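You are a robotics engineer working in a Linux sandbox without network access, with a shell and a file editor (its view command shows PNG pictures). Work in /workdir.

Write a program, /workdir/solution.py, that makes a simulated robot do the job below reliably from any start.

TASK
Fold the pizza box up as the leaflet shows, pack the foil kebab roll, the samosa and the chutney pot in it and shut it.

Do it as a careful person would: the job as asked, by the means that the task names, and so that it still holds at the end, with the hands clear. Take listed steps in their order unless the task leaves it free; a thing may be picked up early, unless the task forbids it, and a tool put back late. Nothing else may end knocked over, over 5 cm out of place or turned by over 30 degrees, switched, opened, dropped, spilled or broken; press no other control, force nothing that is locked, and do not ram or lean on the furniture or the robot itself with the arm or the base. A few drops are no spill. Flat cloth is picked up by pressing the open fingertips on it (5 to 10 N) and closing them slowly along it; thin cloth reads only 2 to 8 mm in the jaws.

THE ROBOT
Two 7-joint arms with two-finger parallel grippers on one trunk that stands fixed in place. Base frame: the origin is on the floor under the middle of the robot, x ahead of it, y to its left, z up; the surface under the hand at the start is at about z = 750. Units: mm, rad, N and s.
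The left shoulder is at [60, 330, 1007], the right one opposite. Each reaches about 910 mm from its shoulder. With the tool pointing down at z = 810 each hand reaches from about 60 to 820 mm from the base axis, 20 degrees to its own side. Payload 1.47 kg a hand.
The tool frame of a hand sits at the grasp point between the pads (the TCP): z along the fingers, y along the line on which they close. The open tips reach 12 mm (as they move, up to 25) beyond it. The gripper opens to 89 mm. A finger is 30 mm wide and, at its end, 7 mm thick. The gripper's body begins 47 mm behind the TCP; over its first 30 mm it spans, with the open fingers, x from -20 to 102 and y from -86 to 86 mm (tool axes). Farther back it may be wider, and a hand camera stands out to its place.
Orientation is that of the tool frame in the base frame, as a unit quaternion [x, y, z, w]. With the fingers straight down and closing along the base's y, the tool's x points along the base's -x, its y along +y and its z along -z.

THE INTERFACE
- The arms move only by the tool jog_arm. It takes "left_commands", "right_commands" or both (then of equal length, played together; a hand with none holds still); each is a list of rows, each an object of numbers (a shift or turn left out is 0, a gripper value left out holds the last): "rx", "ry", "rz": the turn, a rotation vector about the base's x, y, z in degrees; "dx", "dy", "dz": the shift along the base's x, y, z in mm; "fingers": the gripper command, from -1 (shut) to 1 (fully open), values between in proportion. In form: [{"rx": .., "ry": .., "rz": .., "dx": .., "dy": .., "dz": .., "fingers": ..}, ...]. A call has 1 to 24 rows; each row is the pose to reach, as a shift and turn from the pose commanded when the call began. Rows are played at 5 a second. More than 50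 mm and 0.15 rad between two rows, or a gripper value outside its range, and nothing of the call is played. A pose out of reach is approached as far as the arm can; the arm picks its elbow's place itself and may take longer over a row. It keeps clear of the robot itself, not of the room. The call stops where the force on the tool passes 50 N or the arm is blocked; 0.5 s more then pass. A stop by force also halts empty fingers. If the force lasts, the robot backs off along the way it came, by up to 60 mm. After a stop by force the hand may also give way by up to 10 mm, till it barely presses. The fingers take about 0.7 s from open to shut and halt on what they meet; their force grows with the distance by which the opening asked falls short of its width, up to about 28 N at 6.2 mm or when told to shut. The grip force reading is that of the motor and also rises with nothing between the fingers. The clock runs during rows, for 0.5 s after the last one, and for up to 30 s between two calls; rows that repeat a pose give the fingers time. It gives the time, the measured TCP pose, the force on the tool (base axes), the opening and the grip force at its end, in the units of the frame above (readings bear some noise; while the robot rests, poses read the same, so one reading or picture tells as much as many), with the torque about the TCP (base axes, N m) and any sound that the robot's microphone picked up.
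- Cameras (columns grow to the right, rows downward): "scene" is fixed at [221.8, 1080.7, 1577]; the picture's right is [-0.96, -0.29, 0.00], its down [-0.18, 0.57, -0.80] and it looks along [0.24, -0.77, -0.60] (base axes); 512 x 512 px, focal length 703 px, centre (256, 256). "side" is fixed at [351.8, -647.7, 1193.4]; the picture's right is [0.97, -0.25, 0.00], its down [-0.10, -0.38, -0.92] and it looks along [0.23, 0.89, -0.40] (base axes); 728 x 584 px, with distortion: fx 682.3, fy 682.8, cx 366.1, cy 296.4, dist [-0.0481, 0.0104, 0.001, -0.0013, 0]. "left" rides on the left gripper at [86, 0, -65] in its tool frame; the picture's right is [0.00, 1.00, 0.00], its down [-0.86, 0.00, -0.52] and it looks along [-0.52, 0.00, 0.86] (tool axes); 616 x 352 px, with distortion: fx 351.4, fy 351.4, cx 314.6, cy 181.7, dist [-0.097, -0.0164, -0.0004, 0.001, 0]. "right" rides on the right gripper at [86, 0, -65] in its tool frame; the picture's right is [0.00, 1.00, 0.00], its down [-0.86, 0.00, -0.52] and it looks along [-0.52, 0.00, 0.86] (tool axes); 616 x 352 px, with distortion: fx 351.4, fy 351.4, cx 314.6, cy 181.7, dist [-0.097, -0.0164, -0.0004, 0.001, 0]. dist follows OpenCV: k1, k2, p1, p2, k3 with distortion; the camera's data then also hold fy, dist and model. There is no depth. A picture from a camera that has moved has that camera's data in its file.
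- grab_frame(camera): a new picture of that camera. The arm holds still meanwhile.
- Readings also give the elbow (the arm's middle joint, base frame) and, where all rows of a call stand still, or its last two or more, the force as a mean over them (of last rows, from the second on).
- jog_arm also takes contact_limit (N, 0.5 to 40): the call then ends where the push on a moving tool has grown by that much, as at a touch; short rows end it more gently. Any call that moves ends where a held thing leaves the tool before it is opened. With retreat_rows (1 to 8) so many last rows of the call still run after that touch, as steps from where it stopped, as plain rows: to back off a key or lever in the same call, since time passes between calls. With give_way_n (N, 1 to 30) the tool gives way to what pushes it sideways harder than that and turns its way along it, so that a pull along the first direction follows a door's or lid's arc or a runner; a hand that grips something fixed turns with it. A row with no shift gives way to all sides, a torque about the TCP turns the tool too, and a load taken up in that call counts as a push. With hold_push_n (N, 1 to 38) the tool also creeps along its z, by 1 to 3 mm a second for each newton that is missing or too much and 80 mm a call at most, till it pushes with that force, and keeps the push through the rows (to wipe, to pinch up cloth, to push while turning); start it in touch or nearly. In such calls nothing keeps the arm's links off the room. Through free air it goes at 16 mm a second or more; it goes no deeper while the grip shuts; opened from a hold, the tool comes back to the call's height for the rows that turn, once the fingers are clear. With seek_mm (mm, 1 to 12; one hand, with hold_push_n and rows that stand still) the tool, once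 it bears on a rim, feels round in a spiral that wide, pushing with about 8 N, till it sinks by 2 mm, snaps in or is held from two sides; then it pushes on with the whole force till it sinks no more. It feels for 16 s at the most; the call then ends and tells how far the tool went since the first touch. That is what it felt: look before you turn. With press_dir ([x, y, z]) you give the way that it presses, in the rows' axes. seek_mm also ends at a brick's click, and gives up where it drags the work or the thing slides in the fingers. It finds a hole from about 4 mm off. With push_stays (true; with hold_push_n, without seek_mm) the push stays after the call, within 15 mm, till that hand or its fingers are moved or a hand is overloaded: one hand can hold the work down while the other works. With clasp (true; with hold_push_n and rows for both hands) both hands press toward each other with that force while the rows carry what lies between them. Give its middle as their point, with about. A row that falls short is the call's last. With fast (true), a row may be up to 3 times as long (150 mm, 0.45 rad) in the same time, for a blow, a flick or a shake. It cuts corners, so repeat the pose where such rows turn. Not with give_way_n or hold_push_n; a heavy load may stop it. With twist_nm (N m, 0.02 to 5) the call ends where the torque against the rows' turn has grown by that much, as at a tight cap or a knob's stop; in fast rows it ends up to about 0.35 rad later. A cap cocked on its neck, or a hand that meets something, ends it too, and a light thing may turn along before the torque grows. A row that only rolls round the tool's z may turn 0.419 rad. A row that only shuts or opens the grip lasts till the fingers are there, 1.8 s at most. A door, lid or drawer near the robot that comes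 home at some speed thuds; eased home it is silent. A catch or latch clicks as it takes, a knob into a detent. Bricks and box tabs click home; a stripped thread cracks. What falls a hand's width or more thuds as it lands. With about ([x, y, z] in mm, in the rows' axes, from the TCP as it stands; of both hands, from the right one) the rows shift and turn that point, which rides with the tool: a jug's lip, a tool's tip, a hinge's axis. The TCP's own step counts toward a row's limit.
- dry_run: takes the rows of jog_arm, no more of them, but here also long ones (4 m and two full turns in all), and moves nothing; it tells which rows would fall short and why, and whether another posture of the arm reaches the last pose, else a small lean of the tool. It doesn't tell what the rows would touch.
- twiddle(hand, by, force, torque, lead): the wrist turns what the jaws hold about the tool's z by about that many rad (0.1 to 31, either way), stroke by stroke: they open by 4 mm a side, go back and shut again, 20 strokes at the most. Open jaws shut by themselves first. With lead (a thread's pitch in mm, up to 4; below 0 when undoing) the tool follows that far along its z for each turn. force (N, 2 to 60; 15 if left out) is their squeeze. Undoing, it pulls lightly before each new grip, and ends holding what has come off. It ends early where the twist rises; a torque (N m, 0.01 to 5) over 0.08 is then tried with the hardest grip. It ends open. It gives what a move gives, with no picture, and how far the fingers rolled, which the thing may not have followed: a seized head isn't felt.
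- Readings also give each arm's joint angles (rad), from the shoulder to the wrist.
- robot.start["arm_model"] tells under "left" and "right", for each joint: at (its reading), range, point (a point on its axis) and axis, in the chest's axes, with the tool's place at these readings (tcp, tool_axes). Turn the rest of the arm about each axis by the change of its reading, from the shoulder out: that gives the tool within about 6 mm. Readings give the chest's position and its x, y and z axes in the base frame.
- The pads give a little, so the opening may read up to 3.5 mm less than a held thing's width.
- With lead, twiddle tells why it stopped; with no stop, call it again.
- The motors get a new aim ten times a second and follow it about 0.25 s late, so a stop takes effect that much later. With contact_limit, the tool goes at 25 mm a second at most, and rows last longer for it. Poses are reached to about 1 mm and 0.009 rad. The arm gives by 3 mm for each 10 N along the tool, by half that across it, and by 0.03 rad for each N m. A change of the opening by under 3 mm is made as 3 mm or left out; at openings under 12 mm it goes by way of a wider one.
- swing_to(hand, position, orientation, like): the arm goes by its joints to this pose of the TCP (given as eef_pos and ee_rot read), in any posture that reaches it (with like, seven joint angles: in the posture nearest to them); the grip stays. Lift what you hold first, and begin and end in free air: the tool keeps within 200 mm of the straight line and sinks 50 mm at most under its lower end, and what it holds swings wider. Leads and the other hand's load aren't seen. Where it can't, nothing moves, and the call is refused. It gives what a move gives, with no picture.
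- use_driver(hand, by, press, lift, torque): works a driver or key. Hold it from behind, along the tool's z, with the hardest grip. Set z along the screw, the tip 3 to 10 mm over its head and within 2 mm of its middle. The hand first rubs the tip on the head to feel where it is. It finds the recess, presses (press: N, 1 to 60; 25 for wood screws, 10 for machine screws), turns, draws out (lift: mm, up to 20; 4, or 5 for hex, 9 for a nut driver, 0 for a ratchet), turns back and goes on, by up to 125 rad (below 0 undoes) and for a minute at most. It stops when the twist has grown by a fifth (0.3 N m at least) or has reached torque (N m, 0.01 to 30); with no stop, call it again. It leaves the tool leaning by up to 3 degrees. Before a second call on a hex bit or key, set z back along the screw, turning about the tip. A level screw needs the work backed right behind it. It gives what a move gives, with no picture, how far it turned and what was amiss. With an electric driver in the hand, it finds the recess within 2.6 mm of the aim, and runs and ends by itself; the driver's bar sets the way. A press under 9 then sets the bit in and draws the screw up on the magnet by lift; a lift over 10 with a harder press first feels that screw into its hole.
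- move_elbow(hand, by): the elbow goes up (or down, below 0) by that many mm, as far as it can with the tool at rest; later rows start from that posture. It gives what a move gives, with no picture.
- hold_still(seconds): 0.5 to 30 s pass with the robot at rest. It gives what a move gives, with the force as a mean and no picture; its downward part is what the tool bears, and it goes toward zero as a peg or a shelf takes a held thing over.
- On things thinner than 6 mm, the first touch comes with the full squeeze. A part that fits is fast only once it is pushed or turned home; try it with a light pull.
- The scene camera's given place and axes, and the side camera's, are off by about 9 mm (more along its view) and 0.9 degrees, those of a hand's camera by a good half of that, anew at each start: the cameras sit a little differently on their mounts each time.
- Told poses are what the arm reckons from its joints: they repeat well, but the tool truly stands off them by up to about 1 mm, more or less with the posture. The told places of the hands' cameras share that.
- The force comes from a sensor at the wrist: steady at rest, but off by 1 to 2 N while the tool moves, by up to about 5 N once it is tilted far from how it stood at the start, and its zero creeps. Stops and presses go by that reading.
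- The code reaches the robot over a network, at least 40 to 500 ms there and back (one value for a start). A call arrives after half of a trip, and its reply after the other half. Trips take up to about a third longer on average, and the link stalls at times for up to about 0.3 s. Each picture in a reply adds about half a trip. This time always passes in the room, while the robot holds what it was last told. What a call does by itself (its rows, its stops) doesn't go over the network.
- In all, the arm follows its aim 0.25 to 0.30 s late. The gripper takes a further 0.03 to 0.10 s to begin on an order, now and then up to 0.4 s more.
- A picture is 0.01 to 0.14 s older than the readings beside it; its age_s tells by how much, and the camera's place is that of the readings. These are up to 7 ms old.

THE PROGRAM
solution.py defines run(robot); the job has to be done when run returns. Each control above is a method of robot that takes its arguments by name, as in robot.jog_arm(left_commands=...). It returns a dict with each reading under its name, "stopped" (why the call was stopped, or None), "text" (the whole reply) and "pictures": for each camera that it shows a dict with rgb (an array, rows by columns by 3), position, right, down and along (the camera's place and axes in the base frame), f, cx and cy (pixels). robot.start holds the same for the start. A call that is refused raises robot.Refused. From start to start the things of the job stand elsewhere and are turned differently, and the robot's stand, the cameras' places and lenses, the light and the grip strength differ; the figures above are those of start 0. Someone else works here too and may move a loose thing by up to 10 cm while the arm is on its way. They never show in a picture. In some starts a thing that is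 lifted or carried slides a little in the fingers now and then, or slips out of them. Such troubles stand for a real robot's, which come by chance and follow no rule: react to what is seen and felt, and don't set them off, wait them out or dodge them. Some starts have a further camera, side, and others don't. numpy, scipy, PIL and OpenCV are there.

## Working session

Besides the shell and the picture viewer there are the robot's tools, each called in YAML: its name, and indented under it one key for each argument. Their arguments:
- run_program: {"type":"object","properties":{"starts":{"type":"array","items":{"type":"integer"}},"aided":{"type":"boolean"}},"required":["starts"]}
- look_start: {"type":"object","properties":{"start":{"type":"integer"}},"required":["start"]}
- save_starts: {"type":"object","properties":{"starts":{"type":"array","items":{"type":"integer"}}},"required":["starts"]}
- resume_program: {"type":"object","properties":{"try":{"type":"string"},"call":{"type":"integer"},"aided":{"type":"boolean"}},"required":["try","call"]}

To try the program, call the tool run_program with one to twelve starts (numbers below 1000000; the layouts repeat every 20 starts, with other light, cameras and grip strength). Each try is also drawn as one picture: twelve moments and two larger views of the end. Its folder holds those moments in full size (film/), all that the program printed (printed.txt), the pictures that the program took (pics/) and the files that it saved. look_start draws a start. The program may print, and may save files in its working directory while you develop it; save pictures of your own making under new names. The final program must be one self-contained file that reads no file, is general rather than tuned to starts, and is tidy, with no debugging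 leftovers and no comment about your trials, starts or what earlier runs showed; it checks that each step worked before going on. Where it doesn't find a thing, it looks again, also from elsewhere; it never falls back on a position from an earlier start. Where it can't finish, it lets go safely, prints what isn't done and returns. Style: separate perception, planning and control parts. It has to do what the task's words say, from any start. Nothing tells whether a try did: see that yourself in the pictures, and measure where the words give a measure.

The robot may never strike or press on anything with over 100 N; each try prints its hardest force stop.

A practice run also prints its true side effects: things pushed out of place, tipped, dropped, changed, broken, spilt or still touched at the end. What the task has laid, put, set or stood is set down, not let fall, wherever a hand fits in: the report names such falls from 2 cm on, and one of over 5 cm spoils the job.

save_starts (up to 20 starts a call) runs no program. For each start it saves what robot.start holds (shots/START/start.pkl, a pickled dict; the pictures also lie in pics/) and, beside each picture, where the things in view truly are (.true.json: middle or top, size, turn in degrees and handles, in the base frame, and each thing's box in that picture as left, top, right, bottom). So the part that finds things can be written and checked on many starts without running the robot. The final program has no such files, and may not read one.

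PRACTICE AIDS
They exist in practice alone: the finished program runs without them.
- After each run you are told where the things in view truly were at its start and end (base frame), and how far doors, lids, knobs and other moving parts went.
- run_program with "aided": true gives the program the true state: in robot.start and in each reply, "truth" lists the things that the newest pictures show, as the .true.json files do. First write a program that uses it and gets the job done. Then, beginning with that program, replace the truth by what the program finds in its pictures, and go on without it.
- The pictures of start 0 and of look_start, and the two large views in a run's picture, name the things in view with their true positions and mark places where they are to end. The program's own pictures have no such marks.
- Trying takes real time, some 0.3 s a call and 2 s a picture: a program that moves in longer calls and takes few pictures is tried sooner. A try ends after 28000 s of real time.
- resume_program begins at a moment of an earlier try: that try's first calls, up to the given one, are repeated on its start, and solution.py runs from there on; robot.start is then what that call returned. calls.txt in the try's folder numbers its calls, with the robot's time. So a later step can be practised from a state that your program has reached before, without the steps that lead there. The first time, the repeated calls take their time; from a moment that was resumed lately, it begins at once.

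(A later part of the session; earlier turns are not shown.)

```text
truly, at the start (base frame, mm): pizza box middle [506.0, 89.0, 751.0], turned 8.0 degrees; foil kebab roll middle [718.0, 14.0, 764.0], turned -97.0 degrees; pizza box inside top [505.0, 91.0, 753.0], turned 8.0 degrees; samosa middle [740.0, 167.0, 764.0], turned -163.0 degrees; chutney pot middle [685.0, -120.0, 764.0], turned -36.0 degrees; toothpick holder middle [429.0, -211.0, 764.0], turned -46.0 degrees; holder cap middle [404.0, -234.0, 764.0], turned -49.0 degrees; pizza box left front ear middle [406.0, -49.0, 751.0], turned to -0.0 degrees (shut 90.0, open 0.0); pizza box inner wall middle [532.0, -92.0, 751.0], turned to -0.0 degrees (shut 90.0, open 0.0); pizza box wall top middle [528.0, -63.0, 751.0], turned to -0.0 degrees (shut 90.0, open 0.0); peach saucer middle [595.0, -245.0, 761.0], turned -90.0 degrees; curry plate middle [446.0, -367.0, 764.0], turned -50.0 degrees; pizza box front wall middle [523.0, -33.0, 751.0], turned to -0.0 degrees (shut 90.0, open 0.0); pizza box left lid wing middle [364.0, 316.0, 751.0], turned to 0.0 degrees (shut 90.0, open 0.0); jug lid middle [632.0, -452.0, 970.0], turned 28.0 degrees; pizza box left back ear middle [371.0, 193.0, 751.0], turned to 0.0 degrees (shut 90.0, open 0.0)
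truly, at the end (base frame, mm): pizza box middle [482.0, 35.0, 751.0], turned 21.0 degrees; foil kebab roll middle [512.0, 68.0, 767.0], turned -69.0 degrees; pizza box inside top [481.0, 37.0, 753.0], turned 21.0 degrees; samosa middle [433.0, 59.0, 767.0], turned 171.0 degrees; chutney pot middle [458.0, 2.0, 767.0], turned -106.0 degrees; holder cap middle [404.0, -234.0, 764.0], turned -49.0 degrees; toothpick holder middle [429.0, -211.0, 764.0], turned -46.0 degrees; curry plate middle [446.0, -367.0, 764.0], turned -50.0 degrees; jug lid middle [632.0, -452.0, 970.0], turned 28.0 degrees; pizza box left front ear middle [457.0, -74.0, 778.0], turned to 89.6 degrees (shut 90.0, open 0.0); pizza box back wall middle [447.0, 125.0, 778.0], turned to 90.5 degrees (shut 90.0, open 0.0); pizza box left back ear middle [390.0, 100.0, 778.0], turned to 90.0 degrees (shut 90.0, open 0.0); pizza box right back ear middle [506.0, 144.0, 778.0], turned to 90.0 degrees (shut 90.0, open 0.0); pizza box wall top middle [515.0, -52.0, 804.0], turned to 93.5 degrees (shut 90.0, open 0.0); pizza box left side middle [396.0, 3.0, 778.0], turned to 89.9 degrees (shut 90.0, open 0.0); pizza box left lid wing middle [399.0, 5.0, 781.0], turned to 88.0 degrees (shut 90.0, open 0.0)
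truly, parts that move: pizza box left front ear turns from 90 (shut) to 0 (open) degrees: -0 at the start, -75.7 to 151 on the way, 89.6 at the end; pizza box inner wall turns from 90 (shut) to 0 (open) degrees: -0 at the start, -0 to 109.2 on the way, 85.7 at the end; pizza box wall top turns from 90 (shut) to 0 (open) degrees: -0 at the start, -0 to 97.4 on the way, 93.5 at the end; pizza box front wall turns from 90 (shut) to 0 (open) degrees: -0 at the start, -0 to 90.6 on the way, 89.5 at the end; pizza box left lid wing turns from 90 (shut) to 0 (open) degrees: 0 at the start, 0 to 93.9 on the way, 88 at the end; pizza box left back ear turns from 90 (shut) to 0 (open) degrees: 0 at the start, -75.7 to 152.4 on the way, 90 at the end; pizza box left side turns from 90 (shut) to 0 (open) degrees: 0 at the start, 0 to 160.2 on the way, 89.9 at the end; pizza box back wall turns from 90 (shut) to 0 (open) degrees: 0 at the start, -0.1 to 90.5 on the way, 90.5 at the end
The box is packed and shut.

start 116: the program ran to its end; ended at 943 s after 593 calls; force stops 0; side effects: none; picture: runs/111_start116/film.png
truly, at the start (base frame, mm): pizza box middle [477.0, -36.0, 751.0], turned 24.0 degrees; foil kebab roll middle [684.0, -3.0, 764.0], turned 77.0 degrees; pizza box inside top [476.0, -35.0, 753.0], turned 24.0 degrees; samosa middle [639.0, 243.0, 764.0], turned 158.0 degrees; chutney pot middle [695.0, -126.0, 764.0], turned -148.0 degrees; jug lid middle [582.0, -502.0, 970.0], turned 28.0 degrees; peach saucer middle [545.0, -295.0, 761.0], turned -90.0 degrees; water jug middle [560.0, -514.0, 859.0], turned 28.0 degrees; pizza box inner wall middle [550.0, -203.0, 751.0], turned to -0.0 degrees (shut 90.0, open 0.0);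 pizza box wall top middle [539.0, -176.0, 751.0], turned to -0.0 degrees (shut 90.0, open 0.0); chicken scrap middle [730.0, -332.0, 765.0], turned -117.0 degrees; pizza box front wall middle [527.0, -149.0, 751.0], turned to -0.0 degrees (shut 90.0, open 0.0); toothpick holder middle [379.0, -261.0, 764.0], turned -46.0 degrees; chicken bone middle [745.0, -339.0, 766.0], turned -142.0 degrees; pizza box left front ear middle [418.0, -196.0, 751.0], turned to -0.0 degrees (shut 90.0, open 0.0); pizza box lid middle [380.0, 185.0, 751.0], turned to 0.0 degrees (shut 90.0, open 0.0)
truly, at the end (base frame, mm): pizza box middle [418.0, -50.0, 751.0], turned 9.0 degrees; foil kebab roll middle [453.0, -22.0, 767.0], turned 99.0 degrees; pizza box inside top [418.0, -48.0, 753.0], turned 9.0 degrees; samosa middle [374.0, -14.0, 767.0], turned 160.0 degrees; chutney pot middle [383.0, -78.0, 767.0], turned -168.0 degrees; holder cap middle [354.0, -284.0, 764.0], turned -49.0 degrees; toothpick holder middle [379.0, -261.0, 764.0], turned -46.0 degrees; pizza box wall top middle [433.0, -142.0, 804.0], turned to 93.7 degrees (shut 90.0, open 0.0); pizza box left front ear middle [372.0, -152.0, 778.0], turned to 89.6 degrees (shut 90.0, open 0.0); pizza box front wall middle [434.0, -145.0, 778.0], turned to 89.5 degrees (shut 90.0, open 0.0); pizza box inner wall middle [433.0, -138.0, 778.0], turned to 85.6 degrees (shut 90.0, open 0.0); pizza box lid flap middle [431.0, -132.0, 777.0], turned to 98.0 degrees (shut 90.0, open 0.0); curry plate middle [396.0, -417.0, 764.0], turned -50.0 degrees; jug lid middle [582.0, -502.0, 970.0], turned 28.0 degrees; pizza box left lid wing middle [331.0, -62.0, 780.0], turned to 88.0 degrees (shut 90.0, open 0.0); pizza box left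 side middle [327.0, -65.0, 778.0], turned to 89.6 degrees (shut 90.0, open 0.0)
truly, parts that move: pizza box inner wall turns from 90 (shut) to 0 (open) degrees: -0 at the start, -0 to 110.4 on the way, 85.6 at the end; pizza box wall top turns from 90 (shut) to 0 (open) degrees: -0 at the start, -0 to 97.6 on the way, 93.7 at the end; pizza box front wall turns from 90 (shut) to 0 (open) degrees: -0 at the start, -0 to 90.5 on the way, 89.5 at the end; pizza box left front ear turns from 90 (shut) to 0 (open) degrees: -0 at the start, -73.3 to 152.7 on the way, 89.6 at the end; pizza box lid turns from 90 (shut) to 0 (open) degrees: 0 at the start, -1.2 to 91.4 on the way, 91.4 at the end; pizza box lid flap turns from 90 (shut) to 0 (open) degrees: 0 at the start, 0 to 170 on the way, 98 at the end; pizza box left lid wing turns from 90 (shut) to 0 (open) degrees: 0 at the start, 0 to 95.3 on the way, 88 at the end; pizza box left side turns from 90 (shut) to 0 (open) degrees: 0 at the start, 0 to 159.5 on the way, 89.6 at the end
The box is packed and shut.

start 117: the program ran to its end; ended at 1082 s after 656 calls; force stops 0; side effects: none; picture: runs/111_start117/film.png
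truly, at the start (base frame, mm): pizza box middle [481.0, 61.0, 751.0], turned 13.0 degrees; foil kebab roll middle [668.0, 46.0, 764.0], turned -98.0 degrees; pizza box inside top [481.0, 63.0, 753.0], turned 13.0 degrees; samosa middle [663.0, 188.0, 764.0], turned 109.0 degrees; chutney pot middle [646.0, -177.0, 764.0], turned 106.0 degrees; pizza box left front ear middle [394.0, -85.0, 751.0], turned to -0.0 degrees (shut 90.0, open 0.0); pizza box inner wall middle [522.0, -117.0, 751.0], turned to -0.0 degrees (shut 90.0, open 0.0); pizza box wall top middle [515.0, -88.0, 751.0], turned to -0.0 degrees (shut 90.0, open 0.0); toothpick holder middle [379.0, -261.0, 764.0], turned -46.0 degrees; pizza box front wall middle [509.0, -59.0, 751.0], turned to -0.0 degrees (shut 90.0, open 0.0); holder cap middle [354.0, -284.0, 764.0], turned -49.0 degrees; peach saucer middle [545.0, -295.0, 761.0], turned -90.0 degrees; pizza box back wall middle [454.0, 181.0, 751.0], turned to 0.0 degrees (shut 90.0, open 0.0); pizza box left side middle [366.0, 35.0, 751.0], turned to 0.0 degrees (shut 90.0, open 0.0); pizza box left back ear middle [339.0, 154.0, 751.0], turned to 0.0 degrees (shut 90.0, open 0.0); pizza box right front ear middle [624.0, -32.0, 751.0], turned to -0.0 degrees (shut 90.0, open 0.0)
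truly, at the end (base frame, mm): pizza box middle [410.0, -64.0, 751.0], turned 6.0 degrees; foil kebab roll middle [448.0, -40.0, 767.0], turned -85.0 degrees; pizza box inside top [410.0, -62.0, 753.0], turned 6.0 degrees; samosa middle [365.0, -23.0, 767.0], turned 95.0 degrees; chutney pot middle [378.0, -91.0, 767.0], turned 81.0 degrees; pizza box wall top middle [419.0, -157.0, 804.0], turned to 93.5 degrees (shut 90.0, open 0.0); holder cap middle [354.0, -284.0, 764.0], turned -49.0 degrees; toothpick holder middle [379.0, -261.0, 764.0], turned -46.0 degrees; pizza box left front ear middle [357.0, -163.0, 778.0], turned to 89.6 degrees (shut 90.0, open 0.0); pizza box front wall middle [419.0, -160.0, 778.0], turned to 89.5 degrees (shut 90.0, open 0.0); pizza box inner wall middle [419.0, -153.0, 778.0], turned to 85.8 degrees (shut 90.0, open 0.0); pizza box lid flap middle [418.0, -146.0, 777.0], turned to 98.1 degrees (shut 90.0, open 0.0); curry plate middle [396.0, -417.0, 764.0], turned -50.0 degrees; pizza box lid middle [410.0, -59.0, 802.0], turned to 91.4 degrees (shut 90.0, open 0.0); pizza box right front ear middle [481.0, -151.0, 778.0], turned to 89.6 degrees (shut 90.0, open 0.0); jug lid middle [582.0, -502.0, 970.0], turned 28.0 degrees
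truly, parts that move: pizza box left front ear turns from 90 (shut) to 0 (open) degrees: -0 at the start, -75.9 to 151.2 on the way, 89.6 at the end; pizza box inner wall turns from 90 (shut) to 0 (open) degrees: -0 at the start, -0 to 109.4 on the way, 85.8 at the end; pizza box wall top turns from 90 (shut) to 0 (open) degrees: -0 at the start, -0 to 97.9 on the way, 93.5 at the end; pizza box front wall turns from 90 (shut) to 0 (open) degrees: -0 at the start, -0 to 90.6 on the way, 89.5 at the end; pizza box back wall turns from 90 (shut) to 0 (open) degrees: 0 at the start, -0.3 to 90.5 on the way, 90.5 at the end; pizza box left side turns from 90 (shut) to 0 (open) degrees: 0 at the start, 0 to 160.3 on the way, 89.6 at the end; pizza box left back ear turns from 90 (shut) to 0 (open) degrees: 0 at the start, -75.8 to 153.4 on the way, 90 at the end; pizza box right front ear turns from 90 (shut) to 0 (open) degrees: -0 at the start, -76.9 to 151.5 on the way, 89.6 at the end
Setback in the step 'pack the foil kebab roll': the foil kebab roll is not in the fingers
Setback in the step 'pack the samosa': the samosa is not in the fingers
The box is packed and shut.

start 118: the program ran to its end; ended at 1176 s after 618 calls; force stops 0; side effects: none; picture: runs/111_start118/film.png
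truly, at the start (base frame, mm): pizza box middle [582.0, -84.0, 751.0], turned 23.0 degrees; foil kebab roll middle [781.0, -116.0, 764.0], turned 100.0 degrees; pizza box inside top [582.0, -82.0, 753.0], turned 23.0 degrees; samosa middle [757.0, 78.0, 764.0], turned -158.0 degrees; chutney pot middle [788.0, -232.0, 764.0], turned -94.0 degrees; pizza box lid middle [489.0, 139.0, 751.0], turned to 0.0 degrees (shut 90.0, open 0.0); pizza box left lid wing middle [389.0, 101.0, 751.0], turned to 0.0 degrees (shut 90.0, open 0.0); pizza box back wall middle [535.0, 30.0, 751.0], turned to -0.0 degrees (shut 90.0, open 0.0); pizza box left back ear middle [426.0, -16.0, 751.0], turned to 0.0 degrees (shut 90.0, open 0.0); pizza box lid flap middle [446.0, 244.0, 751.0], turned to 0.0 degrees (shut 90.0, open 0.0); pizza box right lid wing middle [588.0, 184.0, 751.0], turned to 0.0 degrees (shut 90.0, open 0.0); pizza box right back ear middle [644.0, 75.0, 751.0], turned to 0.0 degrees (shut 90.0, open 0.0); toothpick holder middle [479.0, -311.0, 764.0], turned -46.0 degrees; holder cap middle [454.0, -334.0, 764.0], turned -49.0 degrees; pizza box left side middle [473.0, -129.0, 751.0], turned to 0.0 degrees (shut 90.0, open 0.0); pizza box left front ear middle [521.0, -242.0, 751.0], turned to -0.0 degrees (shut 90.0, open 0.0)
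truly, at the end (base frame, mm): pizza box middle [532.0, 87.0, 751.0], turned 22.0 degrees; foil kebab roll middle [557.0, 124.0, 767.0], turned 112.0 degrees; pizza box inside top [531.0, 89.0, 753.0], turned 22.0 degrees; samosa middle [477.0, 115.0, 767.0], turned 112.0 degrees; chutney pot middle [508.0, 55.0, 767.0], turned 167.0 degrees; holder cap middle [454.0, -334.0, 764.0], turned -49.0 degrees; toothpick holder middle [479.0, -311.0, 764.0], turned -46.0 degrees; pizza box left back ear middle [439.0, 151.0, 778.0], turned to 90.0 degrees (shut 90.0, open 0.0); pizza box back wall middle [496.0, 177.0, 778.0], turned to 90.5 degrees (shut 90.0, open 0.0); pizza box right back ear middle [555.0, 197.0, 778.0], turned to 90.0 degrees (shut 90.0, open 0.0); curry plate middle [496.0, -467.0, 764.0], turned -50.0 degrees; pizza box lid middle [530.0, 91.0, 801.0], turned to 91.6 degrees (shut 90.0, open 0.0); pizza box left lid wing middle [450.0, 56.0, 780.0], turned to 88.0 degrees (shut 90.0, open 0.0); pizza box left side middle [447.0, 53.0, 778.0], turned to 89.9 degrees (shut 90.0, open 0.0); pizza box left front ear middle [508.0, -23.0, 778.0], turned to 89.6 degrees (shut 90.0, open 0.0)
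truly, parts that move: pizza box lid turns from 90 (shut) to 0 (open) degrees: 0 at the start, -1.3 to 91.6 on the way, 91.6 at the end; pizza box left lid wing turns from 90 (shut) to 0 (open) degrees: 0 at the start, -0.9 to 94.9 on the way, 88 at the end; pizza box back wall turns from 90 (shut) to 0 (open) degrees: -0 at the start, -0.2 to 90.5 on the way, 90.5 at the end; pizza box left back ear turns from 90 (shut) to 0 (open) degrees: 0 at the start, -73.3 to 153.9 on the way, 90 at the end; pizza box lid flap turns from 90 (shut) to 0 (open) degrees: 0 at the start, 0 to 169.7 on the way, 99.1 at the end; pizza box right lid wing turns from 90 (shut) to 0 (open) degrees: 0 at the start, 0 to 98.9 on the way, 88 at the end; pizza box right back ear turns from 90 (shut) to 0 (open) degrees: 0 at the start, -77.2 to 153 on the way, 90 at the end; pizza box left side turns from 90 (shut) to 0 (open) degrees: 0 at the start, 0 to 159.5 on the way, 89.9 at the end
Setback in the step 'fold one side up': swing_to was refused: it found no way there; nothing moved
The box is packed and shut.

start 119: the program ran to its end; ended at 1082 s after 594 calls; force stops 0; side effects: none; picture: runs/111_start119/film.png
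truly, at the start (base frame, mm): pizza box middle [465.0, 43.0, 751.0], turned 25.0 degrees; foil kebab roll middle [687.0, 94.0, 764.0], turned -80.0 degrees; pizza box inside top [464.0, 44.0, 753.0], turned 25.0 degrees; samosa middle [615.0, 278.0, 764.0], turned 127.0 degrees; chutney pot middle [689.0, -121.0, 764.0], turned -179.0 degrees; toothpick holder middle [379.0, -211.0, 764.0], turned -46.0 degrees; pizza box left front ear middle [410.0, -118.0, 751.0], turned to -0.0 degrees (shut 90.0, open 0.0); pizza box right lid wing middle [458.0, 310.0, 751.0], turned to 0.0 degrees (shut 90.0, open 0.0); holder cap middle [354.0, -234.0, 764.0], turned -49.0 degrees; pizza box right back ear middle [519.0, 204.0, 751.0], turned to 0.0 degrees (shut 90.0, open 0.0); pizza box wall top middle [530.0, -96.0, 751.0], turned to -0.0 degrees (shut 90.0, open 0.0); pizza box inner wall middle [543.0, -122.0, 751.0], turned to -0.0 degrees (shut 90.0, open 0.0); pizza box lid middle [361.0, 261.0, 751.0], turned to 0.0 degrees (shut 90.0, open 0.0); pizza box front wall middle [517.0, -69.0, 751.0], turned to -0.0 degrees (shut 90.0, open 0.0); peach saucer middle [545.0, -245.0, 761.0], turned -90.0 degrees; pizza box back wall middle [412.0, 154.0, 751.0], turned to -0.0 degrees (shut 90.0, open 0.0)
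truly, at the end (base frame, mm): pizza box middle [416.0, -44.0, 751.0], turned 8.0 degrees; foil kebab roll middle [453.0, -21.0, 767.0], turned -81.0 degrees; pizza box inside top [416.0, -43.0, 753.0], turned 8.0 degrees; samosa middle [370.0, -5.0, 767.0], turned 97.0 degrees; chutney pot middle [385.0, -72.0, 767.0], turned 69.0 degrees; holder cap middle [354.0, -234.0, 764.0], turned -49.0 degrees; pizza box wall top middle [429.0, -137.0, 804.0], turned to 93.5 degrees (shut 90.0, open 0.0); toothpick holder middle [379.0, -211.0, 764.0], turned -46.0 degrees; jug lid middle [582.0, -452.0, 970.0], turned 28.0 degrees; pizza box left front ear middle [368.0, -146.0, 778.0], turned to 89.6 degrees (shut 90.0, open 0.0); curry plate middle [396.0, -367.0, 764.0], turned -50.0 degrees; pizza box front wall middle [430.0, -140.0, 778.0], turned to 89.5 degrees (shut 90.0, open 0.0); pizza box inner wall middle [429.0, -133.0, 778.0], turned to 85.7 degrees (shut 90.0, open 0.0); pizza box lid flap middle [428.0, -126.0, 777.0], turned to 100.1 degrees (shut 90.0, open 0.0); pizza box left lid wing middle [329.0, -55.0, 781.0], turned to 88.0 degrees (shut 90.0, open 0.0); pizza box left side middle [325.0, -57.0, 778.0], turned to 89.9 degrees (shut 90.0, open 0.0)
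truly, parts that move: pizza box left front ear turns from 90 (shut) to 0 (open) degrees: -0 at the start, -74.2 to 150.3 on the way, 89.6 at the end; pizza box right lid wing turns from 90 (shut) to 0 (open) degrees: 0 at the start, 0 to 95.3 on the way, 88 at the end; pizza box right back ear turns from 90 (shut) to 0 (open) degrees: 0 at the start, -76.9 to 154.2 on the way, 90 at the end; pizza box wall top turns from 90 (shut) to 0 (open) degrees: -0 at the start, -0 to 97.9 on the way, 93.5 at the end; pizza box inner wall turns from 90 (shut) to 0 (open) degrees: -0 at the start, -0 to 109.1 on the way, 85.7 at the end; pizza box lid turns from 90 (shut) to 0 (open) degrees: 0 at the start, -1.3 to 91.4 on the way, 91.4 at the end; pizza box front wall turns from 90 (shut) to 0 (open) degrees: -0 at the start, -0.1 to 90.6 on the way, 89.5 at the end; pizza box back wall turns from 90 (shut) to 0 (open) degrees: -0 at the start, -0.3 to 90.5 on the way, 90.5 at the end
The box is packed and shut.

start 120: the program ran to its end; ended at 1205 s after 595 calls; force stops 0; side effects: none; picture: runs/111_start120/film.png
truly, at the start (base frame, mm): pizza box middle [503.0, 51.0, 751.0], turned 15.0 degrees; foil kebab roll middle [725.0, 146.0, 764.0], turned -95.0 degrees; pizza box inside top [503.0, 52.0, 753.0], turned 15.0 degrees; samosa middle [682.0, 258.0, 764.0], turned 103.0 degrees; chutney pot middle [718.0, -86.0, 764.0], turned -30.0 degrees; toothpick holder middle [429.0, -161.0, 764.0], turned -46.0 degrees; holder cap middle [405.0, -184.0, 764.0], turned -49.0 degrees; pizza box left front ear middle [421.0, -98.0, 751.0], turned to -0.0 degrees (shut 90.0, open 0.0); pizza box inner wall middle [551.0, -126.0, 751.0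], turned to -0.0 degrees (shut 90.0, open 0.0); pizza box wall top middle [543.0, -97.0, 751.0], turned to -0.0 degrees (shut 90.0, open 0.0); pizza box front wall middle [535.0, -68.0, 751.0], turned to -0.0 degrees (shut 90.0, open 0.0); curry plate middle [446.0, -317.0, 764.0], turned -50.0 degrees; peach saucer middle [595.0, -195.0, 761.0], turned -90.0 degrees; jug lid middle [632.0, -402.0, 970.0], turned 28.0 degrees; pizza box left side middle [389.0, 20.0, 751.0], turned to 0.0 degrees (shut 90.0, open 0.0); pizza box left lid wing middle [336.0, 259.0, 751.0], turned to 0.0 degrees (shut 90.0, open 0.0)
truly, at the end (base frame, mm): pizza box middle [472.0, 1.0, 751.0], turned 13.0 degrees; foil kebab roll middle [504.0, 29.0, 767.0], turned -77.0 degrees; pizza box inside top [471.0, 3.0, 753.0], turned 13.0 degrees; samosa middle [423.0, 44.0, 767.0], turned 42.0 degrees; chutney pot middle [442.0, -30.0, 767.0], turned -46.0 degrees; holder cap middle [405.0, -184.0, 764.0], turned -49.0 degrees; jug lid middle [632.0, -402.0, 970.0], turned 28.0 degrees; curry plate middle [446.0, -317.0, 764.0], turned -50.0 degrees; toothpick holder middle [429.0, -161.0, 764.0], turned -46.0 degrees; pizza box left front ear middle [432.0, -104.0, 778.0], turned to 89.6 degrees (shut 90.0, open 0.0); pizza box wall top middle [492.0, -90.0, 804.0], turned to 93.5 degrees (shut 90.0, open 0.0); pizza box front wall middle [493.0, -93.0, 778.0], turned to 89.5 degrees (shut 90.0, open 0.0); pizza box inner wall middle [492.0, -86.0, 778.0], turned to 85.8 degrees (shut 90.0, open 0.0); water jug middle [610.0, -414.0, 859.0], turned 28.0 degrees; pizza box lid flap middle [490.0, -79.0, 776.0], turned to 100.3 degrees (shut 90.0, open 0.0); pizza box left side middle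 [382.0, -19.0, 778.0], turned to 89.9 degrees (shut 90.0, open 0.0)
truly, parts that move: pizza box left front ear turns from 90 (shut) to 0 (open) degrees: -0 at the start, -74.1 to 151.4 on the way, 89.6 at the end; pizza box inner wall turns from 90 (shut) to 0 (open) degrees: -0 at the start, -0 to 110.2 on the way, 85.8 at the end; pizza box wall top turns from 90 (shut) to 0 (open) degrees: -0 at the start, -0 to 97.7 on the way, 93.5 at the end; pizza box front wall turns from 90 (shut) to 0 (open) degrees: -0 at the start, -0.1 to 90.6 on the way, 89.5 at the end; pizza box left side turns from 90 (shut) to 0 (open) degrees: 0 at the start, 0 to 159.7 on the way, 89.9 at the end; pizza box left lid wing turns from 90 (shut) to 0 (open) degrees: 0 at the start, 0 to 93.6 on the way, 88 at the end; pizza box left back ear turns from 90 (shut) to 0 (open) degrees: 0 at the start, -74.1 to 152.8 on the way, 90 at the end; pizza box lid turns from 90 (shut) to 0 (open) degrees: 0 at the start, -1.3 to 91.6 on the way, 91.6 at the end
The box is packed and shut.

start 121: the program ran to its end; ended at 944 s after 588 calls; force stops 0; side effects: none; picture: runs/111_start121/film.png
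truly, at the start (base frame, mm): pizza box middle [376.0, 47.0, 751.0], turned 10.0 degrees; foil kebab roll middle [610.0, -5.0, 764.0], turned -96.0 degrees; pizza box inside top [376.0, 48.0, 753.0], turned 10.0 degrees; samosa middle [550.0, 303.0, 764.0], turned 11.0 degrees; chutney pot middle [626.0, -111.0, 764.0], turned -73.0 degrees; pizza box inner wall middle [409.0, -133.0, 751.0], turned to -0.0 degrees (shut 90.0, open 0.0); pizza box wall top middle [403.0, -104.0, 751.0], turned to -0.0 degrees (shut 90.0, open 0.0); toothpick holder middle [329.0, -211.0, 764.0], turned -46.0 degrees; peach saucer middle [495.0, -245.0, 761.0], turned -90.0 degrees; pizza box front wall middle [398.0, -74.0, 751.0], turned to -0.0 degrees (shut 90.0, open 0.0); jug lid middle [532.0, -452.0, 970.0], turned 28.0 degrees; holder cap middle [304.0, -234.0, 764.0], turned -49.0 degrees; pizza box right front ear middle [514.0, -53.0, 751.0], turned to -0.0 degrees (shut 90.0, open 0.0); pizza box lid middle [332.0, 284.0, 751.0], turned to 0.0 degrees (shut 90.0, open 0.0); pizza box right lid wing middle [438.0, 307.0, 751.0], turned to 0.0 degrees (shut 90.0, open 0.0); pizza box left front ear middle [282.0, -95.0, 751.0], turned to -0.0 degrees (shut 90.0, open 0.0)
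truly, at the end (base frame, mm): pizza box middle [392.0, -55.0, 751.0], turned 8.0 degrees; foil kebab roll middle [426.0, -27.0, 767.0], turned -82.0 degrees; pizza box inside top [392.0, -53.0, 753.0], turned 8.0 degrees; samosa middle [346.0, -11.0, 767.0], turned 37.0 degrees; chutney pot middle [361.0, -84.0, 767.0], turned -94.0 degrees; jug lid middle [532.0, -452.0, 970.0], turned 28.0 degrees; pizza box wall top middle [405.0, -148.0, 804.0], turned to 93.6 degrees (shut 90.0, open 0.0); holder cap middle [304.0, -234.0, 764.0], turned -49.0 degrees; toothpick holder middle [329.0, -211.0, 764.0], turned -46.0 degrees; pizza box left front ear middle [344.0, -156.0, 778.0], turned to 89.6 degrees (shut 90.0, open 0.0); pizza box front wall middle [406.0, -151.0, 778.0], turned to 89.5 degrees (shut 90.0, open 0.0); curry plate middle [346.0, -367.0, 764.0], turned -50.0 degrees; pizza box inner wall middle [405.0, -144.0, 778.0], turned to 85.7 degrees (shut 90.0, open 0.0); pizza box lid flap middle [404.0, -137.0, 777.0], turned to 98.1 degrees (shut 90.0, open 0.0); water jug middle [510.0, -464.0, 859.0], turned 28.0 degrees; pizza box right front ear middle [467.0, -139.0, 778.0], turned to 89.6 degrees (shut 90.0, open 0.0)
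truly, parts that move: pizza box inner wall turns from 90 (shut) to 0 (open) degrees: -0 at the start, -0 to 109.2 on the way, 85.7 at the end; pizza box wall top turns from 90 (shut) to 0 (open) degrees: -0 at the start, -0 to 97.9 on the way, 93.6 at the end; pizza box front wall turns from 90 (shut) to 0 (open) degrees: -0 at the start, -0.1 to 90.6 on the way, 89.5 at the end; pizza box right front ear turns from 90 (shut) to 0 (open) degrees: -0 at the start, -76.7 to 150.3 on the way, 89.6 at the end; pizza box lid turns from 90 (shut) to 0 (open) degrees: 0 at the start, -1.1 to 91.5 on the way, 91.5 at the end; pizza box right lid wing turns from 90 (shut) to 0 (open) degrees: 0 at the start, 0 to 95.7 on the way, 88 at the end; pizza box left front ear turns from 90 (shut) to 0 (open) degrees: -0 at the start, -74.1 to 153.2 on the way, 89.6 at the end; pizza box back wall turns from 90 (shut) to 0 (open) degrees: 0 at the start, -0.1 to 90.5 on the way, 90.5 at the end
The box is packed and shut.

start 122: the program ran to its end; ended at 1058 s after 594 calls; force stops 0; side effects: none; picture: runs/111_start122/film.png
truly, at the start (base frame, mm): pizza box middle [496.0, -21.0, 751.0], turned 1.0 degrees; foil kebab roll middle [710.0, -33.0, 764.0], turned -93.0 degrees; pizza box inside top [496.0, -19.0, 753.0], turned 1.0 degrees; samosa middle [684.0, 210.0, 764.0], turned 135.0 degrees; chutney pot middle [730.0, -138.0, 764.0], turned -68.0 degrees; pizza box left lid wing middle [383.0, 221.0, 751.0], turned to 0.0 degrees (shut 90.0, open 0.0); pizza box lid middle [491.0, 220.0, 751.0], turned to 0.0 degrees (shut 90.0, open 0.0); pizza box back wall middle [493.0, 102.0, 751.0], turned to 0.0 degrees (shut 90.0, open 0.0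); pizza box left back ear middle [375.0, 99.0, 751.0], turned to 0.0 degrees (shut 90.0, open 0.0); toothpick holder middle [429.0, -261.0, 764.0], turned -46.0 degrees; pizza box left front ear middle [381.0, -146.0, 751.0], turned to -0.0 degrees (shut 90.0, open 0.0); pizza box right lid wing middle [598.0, 226.0, 751.0], turned to 0.0 degrees (shut 90.0, open 0.0); pizza box wall top middle [500.0, -174.0, 751.0], turned to -0.0 degrees (shut 90.0, open 0.0); pizza box front wall middle [499.0, -144.0, 751.0], turned to -0.0 degrees (shut 90.0, open 0.0); pizza box inner wall middle [501.0, -204.0, 751.0], turned to -0.0 degrees (shut 90.0, open 0.0); pizza box lid flap middle [488.0, 333.0, 751.0], turned to 0.0 degrees (shut 90.0, open 0.0)
truly, at the end (base frame, mm): pizza box middle [472.0, 1.0, 751.0], turned 12.0 degrees; foil kebab roll middle [505.0, 29.0, 767.0], turned -79.0 degrees; pizza box inside top [472.0, 2.0, 753.0], turned 12.0 degrees; samosa middle [423.0, 37.0, 767.0], turned 102.0 degrees; chutney pot middle [443.0, -29.0, 767.0], turned -176.0 degrees; holder cap middle [404.0, -284.0, 764.0], turned 138.0 degrees; toothpick holder middle [429.0, -261.0, 764.0], turned 135.0 degrees; pizza box left front ear middle [431.0, -104.0, 778.0], turned to 89.6 degrees (shut 90.0, open 0.0); pizza box wall top middle [492.0, -91.0, 804.0], turned to 93.4 degrees (shut 90.0, open 0.0); curry plate middle [446.0, -417.0, 764.0], turned -50.0 degrees; pizza box front wall middle [493.0, -94.0, 778.0], turned to 89.5 degrees (shut 90.0, open 0.0); pizza box inner wall middle [491.0, -87.0, 778.0], turned to 85.9 degrees (shut 90.0, open 0.0); pizza box lid flap middle [490.0, -80.0, 777.0], turned to 99.4 degrees (shut 90.0, open 0.0); jug lid middle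 [632.0, -502.0, 970.0], turned 28.0 degrees; pizza box left side middle [383.0, -19.0, 778.0], turned to 89.9 degrees (shut 90.0, open 0.0); pizza box left lid wing middle [386.0, -16.0, 780.0], turned to 88.0 degrees (shut 90.0, open 0.0)
truly, parts that move: pizza box left lid wing turns from 90 (shut) to 0 (open) degrees: 0 at the start, -0.2 to 94.4 on the way, 88 at the end; pizza box lid turns from 90 (shut) to 0 (open) degrees: 0 at the start, -1.2 to 91.5 on the way, 91.5 at the end; pizza box back wall turns from 90 (shut) to 0 (open) degrees: 0 at the start, -0.1 to 90.5 on the way, 90.5 at the end; pizza box left back ear turns from 90 (shut) to 0 (open) degrees: 0 at the start, -76.1 to 149.1 on the way, 89.6 at the end; pizza box left front ear turns from 90 (shut) to 0 (open) degrees: -0 at the start, -76.1 to 154.2 on the way, 89.6 at the end; pizza box right lid wing turns from 90 (shut) to 0 (open) degrees: 0 at the start, 0 to 96.7 on the way, 88 at the end; pizza box wall top turns from 90 (shut) to 0 (open) degrees: -0 at the start, -0 to 97.8 on the way, 93.4 at the end; pizza box front wall turns from 90 (shut) to 0 (open) degrees: -0 at the start, -0.1 to 90.6 on the way, 89.5 at the end
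The box is packed and shut.

start 123: the program ran to its end; ended at 1015 s after 590 calls; force stops 0; side effects: none; picture: runs/111_start123/film.png
truly, at the start (base frame, mm): pizza box middle [467.0, 147.0, 751.0], turned 5.0 degrees; foil kebab roll middle [679.0, 23.0, 764.0], turned -110.0 degrees; pizza box inside top [467.0, 149.0, 753.0], turned 5.0 degrees; samosa middle [681.0, 179.0, 764.0], turned -5.0 degrees; chutney pot middle [599.0, -90.0, 764.0], turned -178.0 degrees; pizza box back wall middle [456.0, 270.0, 751.0], turned to 0.0 degrees (shut 90.0, open 0.0); pizza box lid middle [445.0, 388.0, 751.0], turned to 0.0 degrees (shut 90.0, open 0.0); pizza box right back ear middle [574.0, 280.0, 751.0], turned to 0.0 degrees (shut 90.0, open 0.0); toothpick holder middle [379.0, -211.0, 764.0], turned -46.0 degrees; pizza box left back ear middle [338.0, 259.0, 751.0], turned to 0.0 degrees (shut 90.0, open 0.0); pizza box right lid wing middle [552.0, 401.0, 751.0], turned to 0.0 degrees (shut 90.0, open 0.0); pizza box left lid wing middle [337.0, 381.0, 751.0], turned to 0.0 degrees (shut 90.0, open 0.0); holder cap middle [354.0, -234.0, 764.0], turned -49.0 degrees; tumbler middle [630.0, 445.0, 796.0], turned -90.0 degrees; pizza box left front ear middle [361.0, 15.0, 751.0], turned to 0.0 degrees (shut 90.0, open 0.0); pizza box inner wall middle [484.0, -34.0, 751.0], turned to -0.0 degrees (shut 90.0, open 0.0)
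truly, at the end (base frame, mm): pizza box middle [417.0, -48.0, 751.0], turned 10.0 degrees; foil kebab roll middle [452.0, -21.0, 767.0], turned -81.0 degrees; pizza box inside top [416.0, -46.0, 753.0], turned 10.0 degrees; samosa middle [377.0, -2.0, 767.0], turned -20.0 degrees; chutney pot middle [388.0, -74.0, 767.0], turned 132.0 degrees; holder cap middle [354.0, -234.0, 764.0], turned -49.0 degrees; pizza box wall top middle [433.0, -140.0, 804.0], turned to 93.7 degrees (shut 90.0, open 0.0); toothpick holder middle [379.0, -211.0, 764.0], turned -46.0 degrees; jug lid middle [582.0, -452.0, 970.0], turned 28.0 degrees; pizza box left front ear middle [372.0, -151.0, 778.0], turned to 89.6 degrees (shut 90.0, open 0.0); curry plate middle [396.0, -367.0, 764.0], turned -50.0 degrees; pizza box front wall middle [433.0, -143.0, 778.0], turned to 89.5 degrees (shut 90.0, open 0.0); pizza box inner wall middle [432.0, -136.0, 778.0], turned to 85.5 degrees (shut 90.0, open 0.0); pizza box lid flap middle [431.0, -129.0, 776.0], turned to 98.6 degrees (shut 90.0, open 0.0); pizza box left lid wing middle [330.0, -61.0, 780.0], turned to 88.0 degrees (shut 90.0, open 0.0); pizza box left side middle [326.0, -64.0, 778.0], turned to 89.8 degrees (shut 90.0, open 0.0)
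truly, parts that move: pizza box back wall turns from 90 (shut) to 0 (open) degrees: 0 at the start, -0.1 to 90.5 on the way, 90.5 at the end; pizza box lid turns from 90 (shut) to 0 (open) degrees: 0 at the start, -1.6 to 91.6 on the way, 91.6 at the end; pizza box right back ear turns from 90 (shut) to 0 (open) degrees: 0 at the start, -77.2 to 151.5 on the way, 90 at the end; pizza box left back ear turns from 90 (shut) to 0 (open) degrees: 0 at the start, -73.9 to 150.8 on the way, 90 at the end; pizza box right lid wing turns from 90 (shut) to 0 (open) degrees: 0 at the start, 0 to 96.2 on the way, 88 at the end; pizza box left lid wing turns from 90 (shut) to 0 (open) degrees: 0 at the start, 0 to 94 on the way, 88 at the end; pizza box left front ear turns from 90 (shut) to 0 (open) degrees: 0 at the start, -73.9 to 154.3 on the way, 89.6 at the end; pizza box inner wall turns from 90 (shut) to 0 (open) degrees: -0 at the start, -0 to 109.5 on the way, 85.5 at the end
The box is packed and shut.
```

```bash
cd /workdir && ls runs/111_start112 runs/111_start112/film | head -40; cat mont.py
```

```text
runs/111_start112:
calls.txt
film
film.png
pics
printed.txt
solution.py

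runs/111_start112/film:
00_0s.png
01_38s.png
02_77s.png
03_133s.png
04_191s.png
05_269s.png
06_376s.png
07_520s.png
08_678s.png
09_835s.png
10_977s.png
11_1122s.png
import sys,cv2,glob,numpy as np
# mont.py out cols scale files...
out,cols,sc=sys.argv[1],int(sys.argv[2]),float(sys.argv[3])
ims=[]
for f in sys.argv[4:]:
    im=cv2.imread(f); im=(255*(im/255.)**0.8).astype(np.uint8)
    k=sc*616/im.shape[1] if im.shape[0]==352 else sc*352/im.shape[0]*1.0
    im=cv2.resize(im,None,fx=k,fy=k,interpolation=cv2.INTER_AREA if k<1 else cv2.INTER_CUBIC)
    cv2.putText(im,f.split('/')[-1][:-4],(3,14),0,.45,(0,255,255)); ims.append(im)
H=max(i.shape[0] for i in ims); W=max(i.shape[1] for i in ims)
ims=[np.pad(i,((0,H-i.shape[0]),(0,W-i.shape[1]),(0,0))) for i in ims]
ims+=[np.zeros_like(ims[0])]*(-len(ims)%cols)
cv2.imwrite(out,np.vstack([np.hstack(ims[i:i+cols]) for i in range(0,len(ims),cols)]))
```

View /workdir/runs/111_start122/film.png

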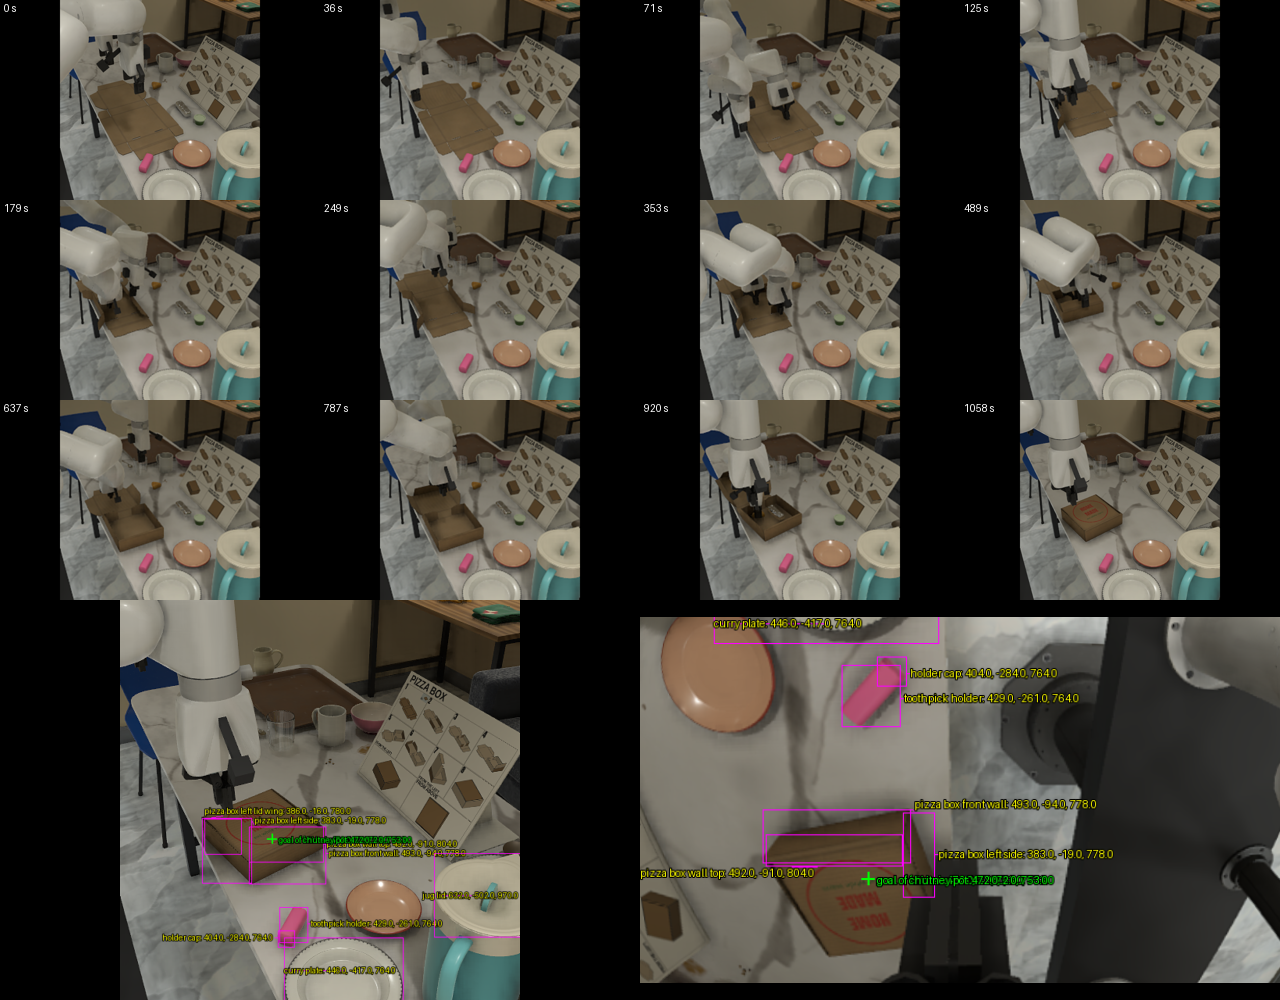

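```bash
cd /workdir && python3 mont.py /tmp/ends.png 4 1.0 $(for s in 112 113 114 115 116 117 118 119 120 121 122 123; do ls runs/111_start$s/film/11_*; done); for s in 112 117 118; do echo == $s; cat runs/111_start$s/printed.txt; done; grep -n "left the tool" runs/111_start11[27]/calls.txt | cut -c1-250
```

```text
== 112
Setback in the step 'pack the samosa': the samosa is not in the fingers
The box is packed and shut.
== 117
Setback in the step 'pack the foil kebab roll': the foil kebab roll is not in the fingers
Setback in the step 'pack the samosa': the samosa is not in the fingers
The box is packed and shut.
== 118
Setback in the step 'fold one side up': swing_to was refused: it found no way there; nothing moved
The box is packed and shut.
```

View /tmp/ends.png

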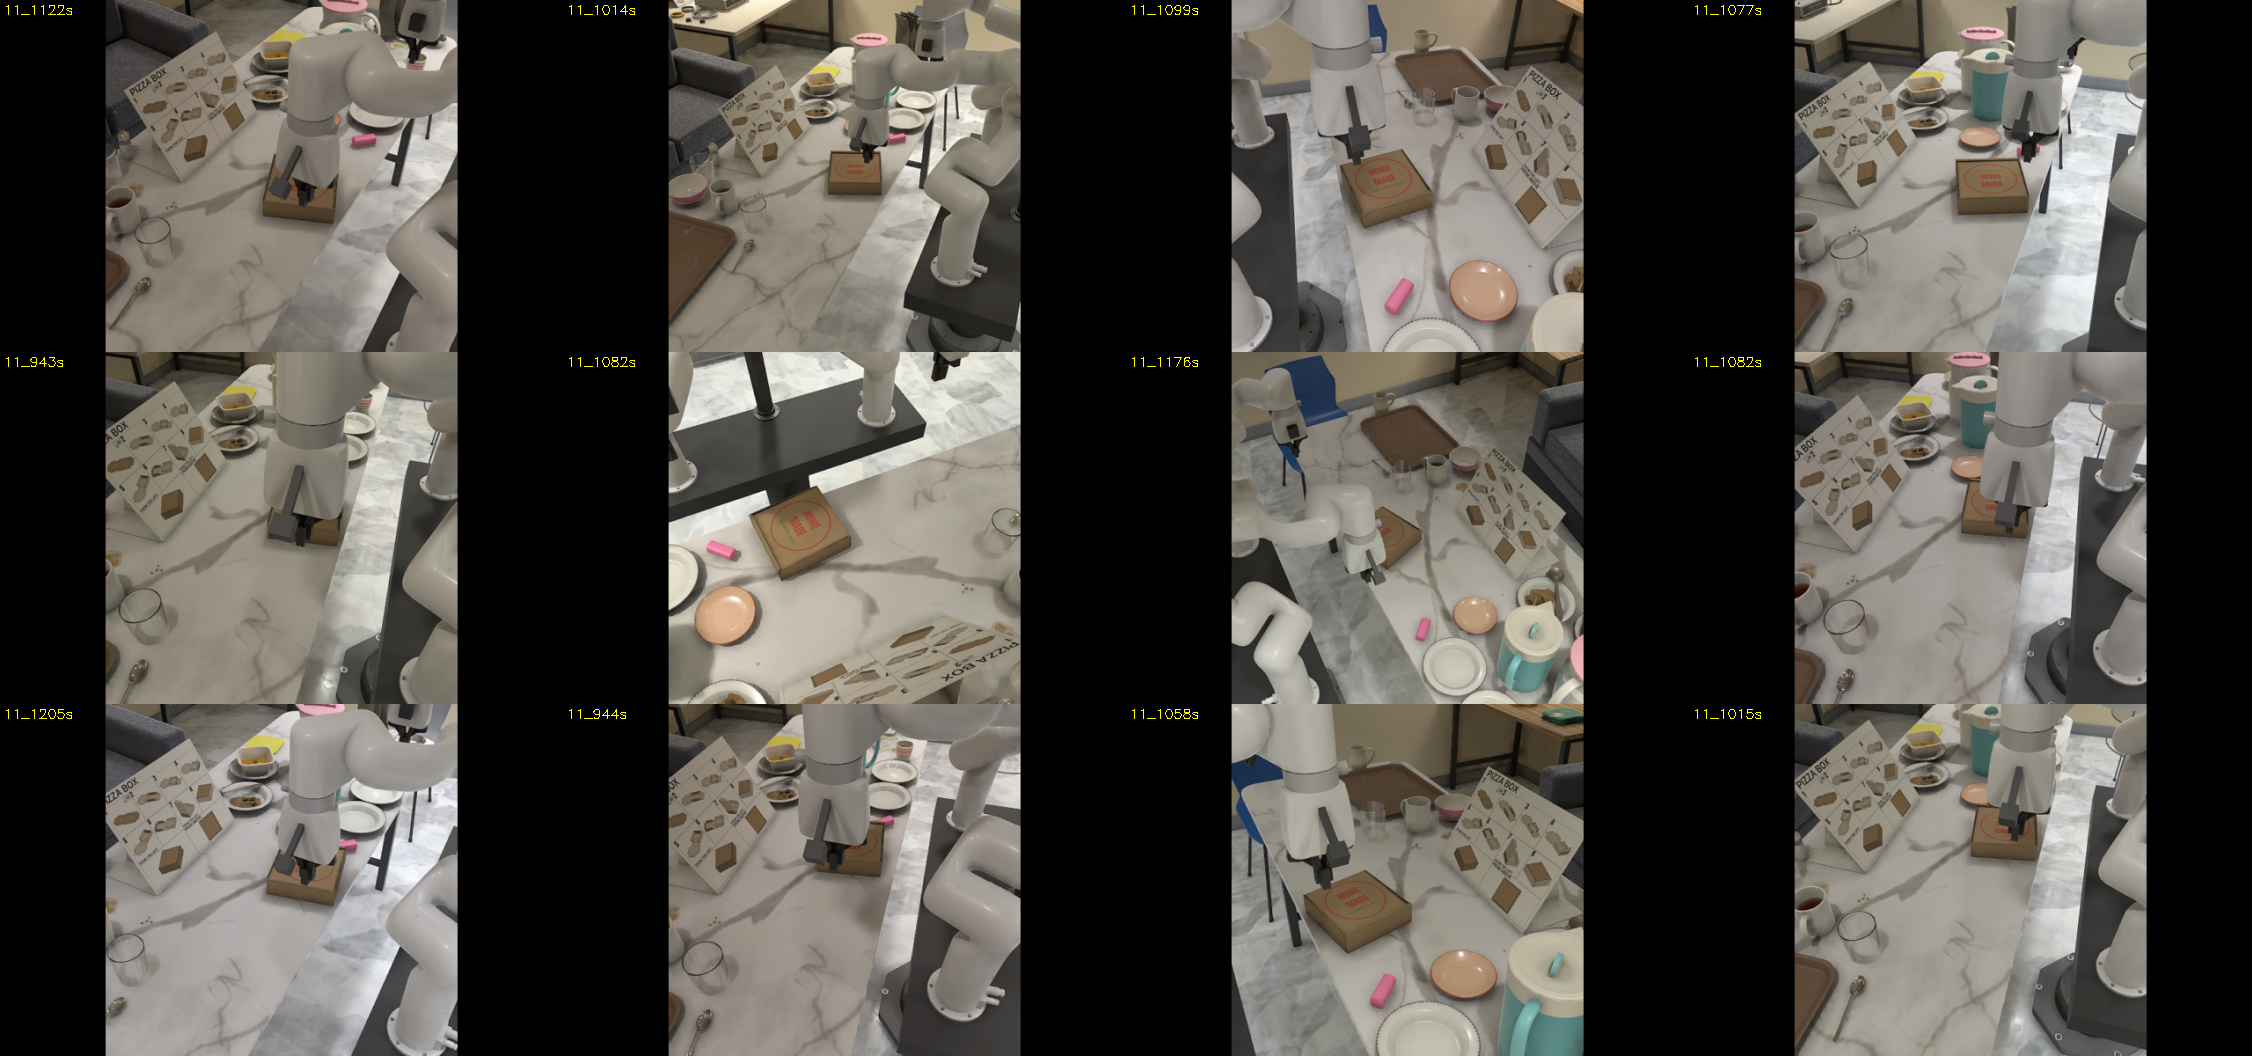

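```bash
cd /workdir && head -3 runs/111_start112/calls.txt | cut -c1-300; grep -n -i "stop\|slip\|left\b.*tool\|thud" runs/111_start112/calls.txt | cut -c1-250 | head; echo; sed -n 505,560p runs/111_start112/calls.txt | cut -c1-200
```

```text
1 0.1 s grab_frame
2 0.5 s grab_frame
3 2.1 s jog_arm

505 922.2 s jog_arm
506 923.4 s jog_arm
507 924.9 s jog_arm
508 927.9 s swing_to
509 929.3 s jog_arm
510 932.0 s swing_to
511 937.3 s swing_to
512 937.5 s grab_frame
513 937.8 s grab_frame
514 941.2 s swing_to
515 945.8 s swing_to
516 946.0 s grab_frame
517 946.4 s grab_frame
518 948.7 s swing_to
519 951.0 s swing_to
520 951.2 s grab_frame
521 951.6 s grab_frame
522 956.0 s swing_to
523 959.6 s swing_to
524 959.8 s grab_frame
525 962.6 s jog_arm
526 962.8 s grab_frame
527 964.4 s jog_arm
528 967.1 s jog_arm
529 969.1 s jog_arm
530 970.2 s jog_arm
531 971.6 s jog_arm
532 973.0 s jog_arm
533 974.0 s jog_arm
534 976.9 s jog_arm
535 979.3 s jog_arm
536 979.5 s grab_frame
537 982.7 s jog_arm
538 984.5 s jog_arm
539 985.5 s jog_arm
540 986.4 s jog_arm
541 987.4 s jog_arm
542 988.4 s jog_arm
543 989.3 s jog_arm
544 990.3 s jog_arm
545 991.5 s jog_arm
546 993.0 s jog_arm
547 994.4 s jog_arm
548 995.3 s jog_arm
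549 996.7 s jog_arm
550 998.9 s swing_to
551 999.1 s grab_frame
552 1002.6 s swing_to
553 1007.9 s swing_to
554 1008.1 s grab_frame
555 1010.3 s jog_arm
556 1010.5 s grab_frame
557 1012.1 s jog_arm
558 1014.8 s jog_arm
559 1016.3 s jog_arm
560 1017.7 s jog_arm
```

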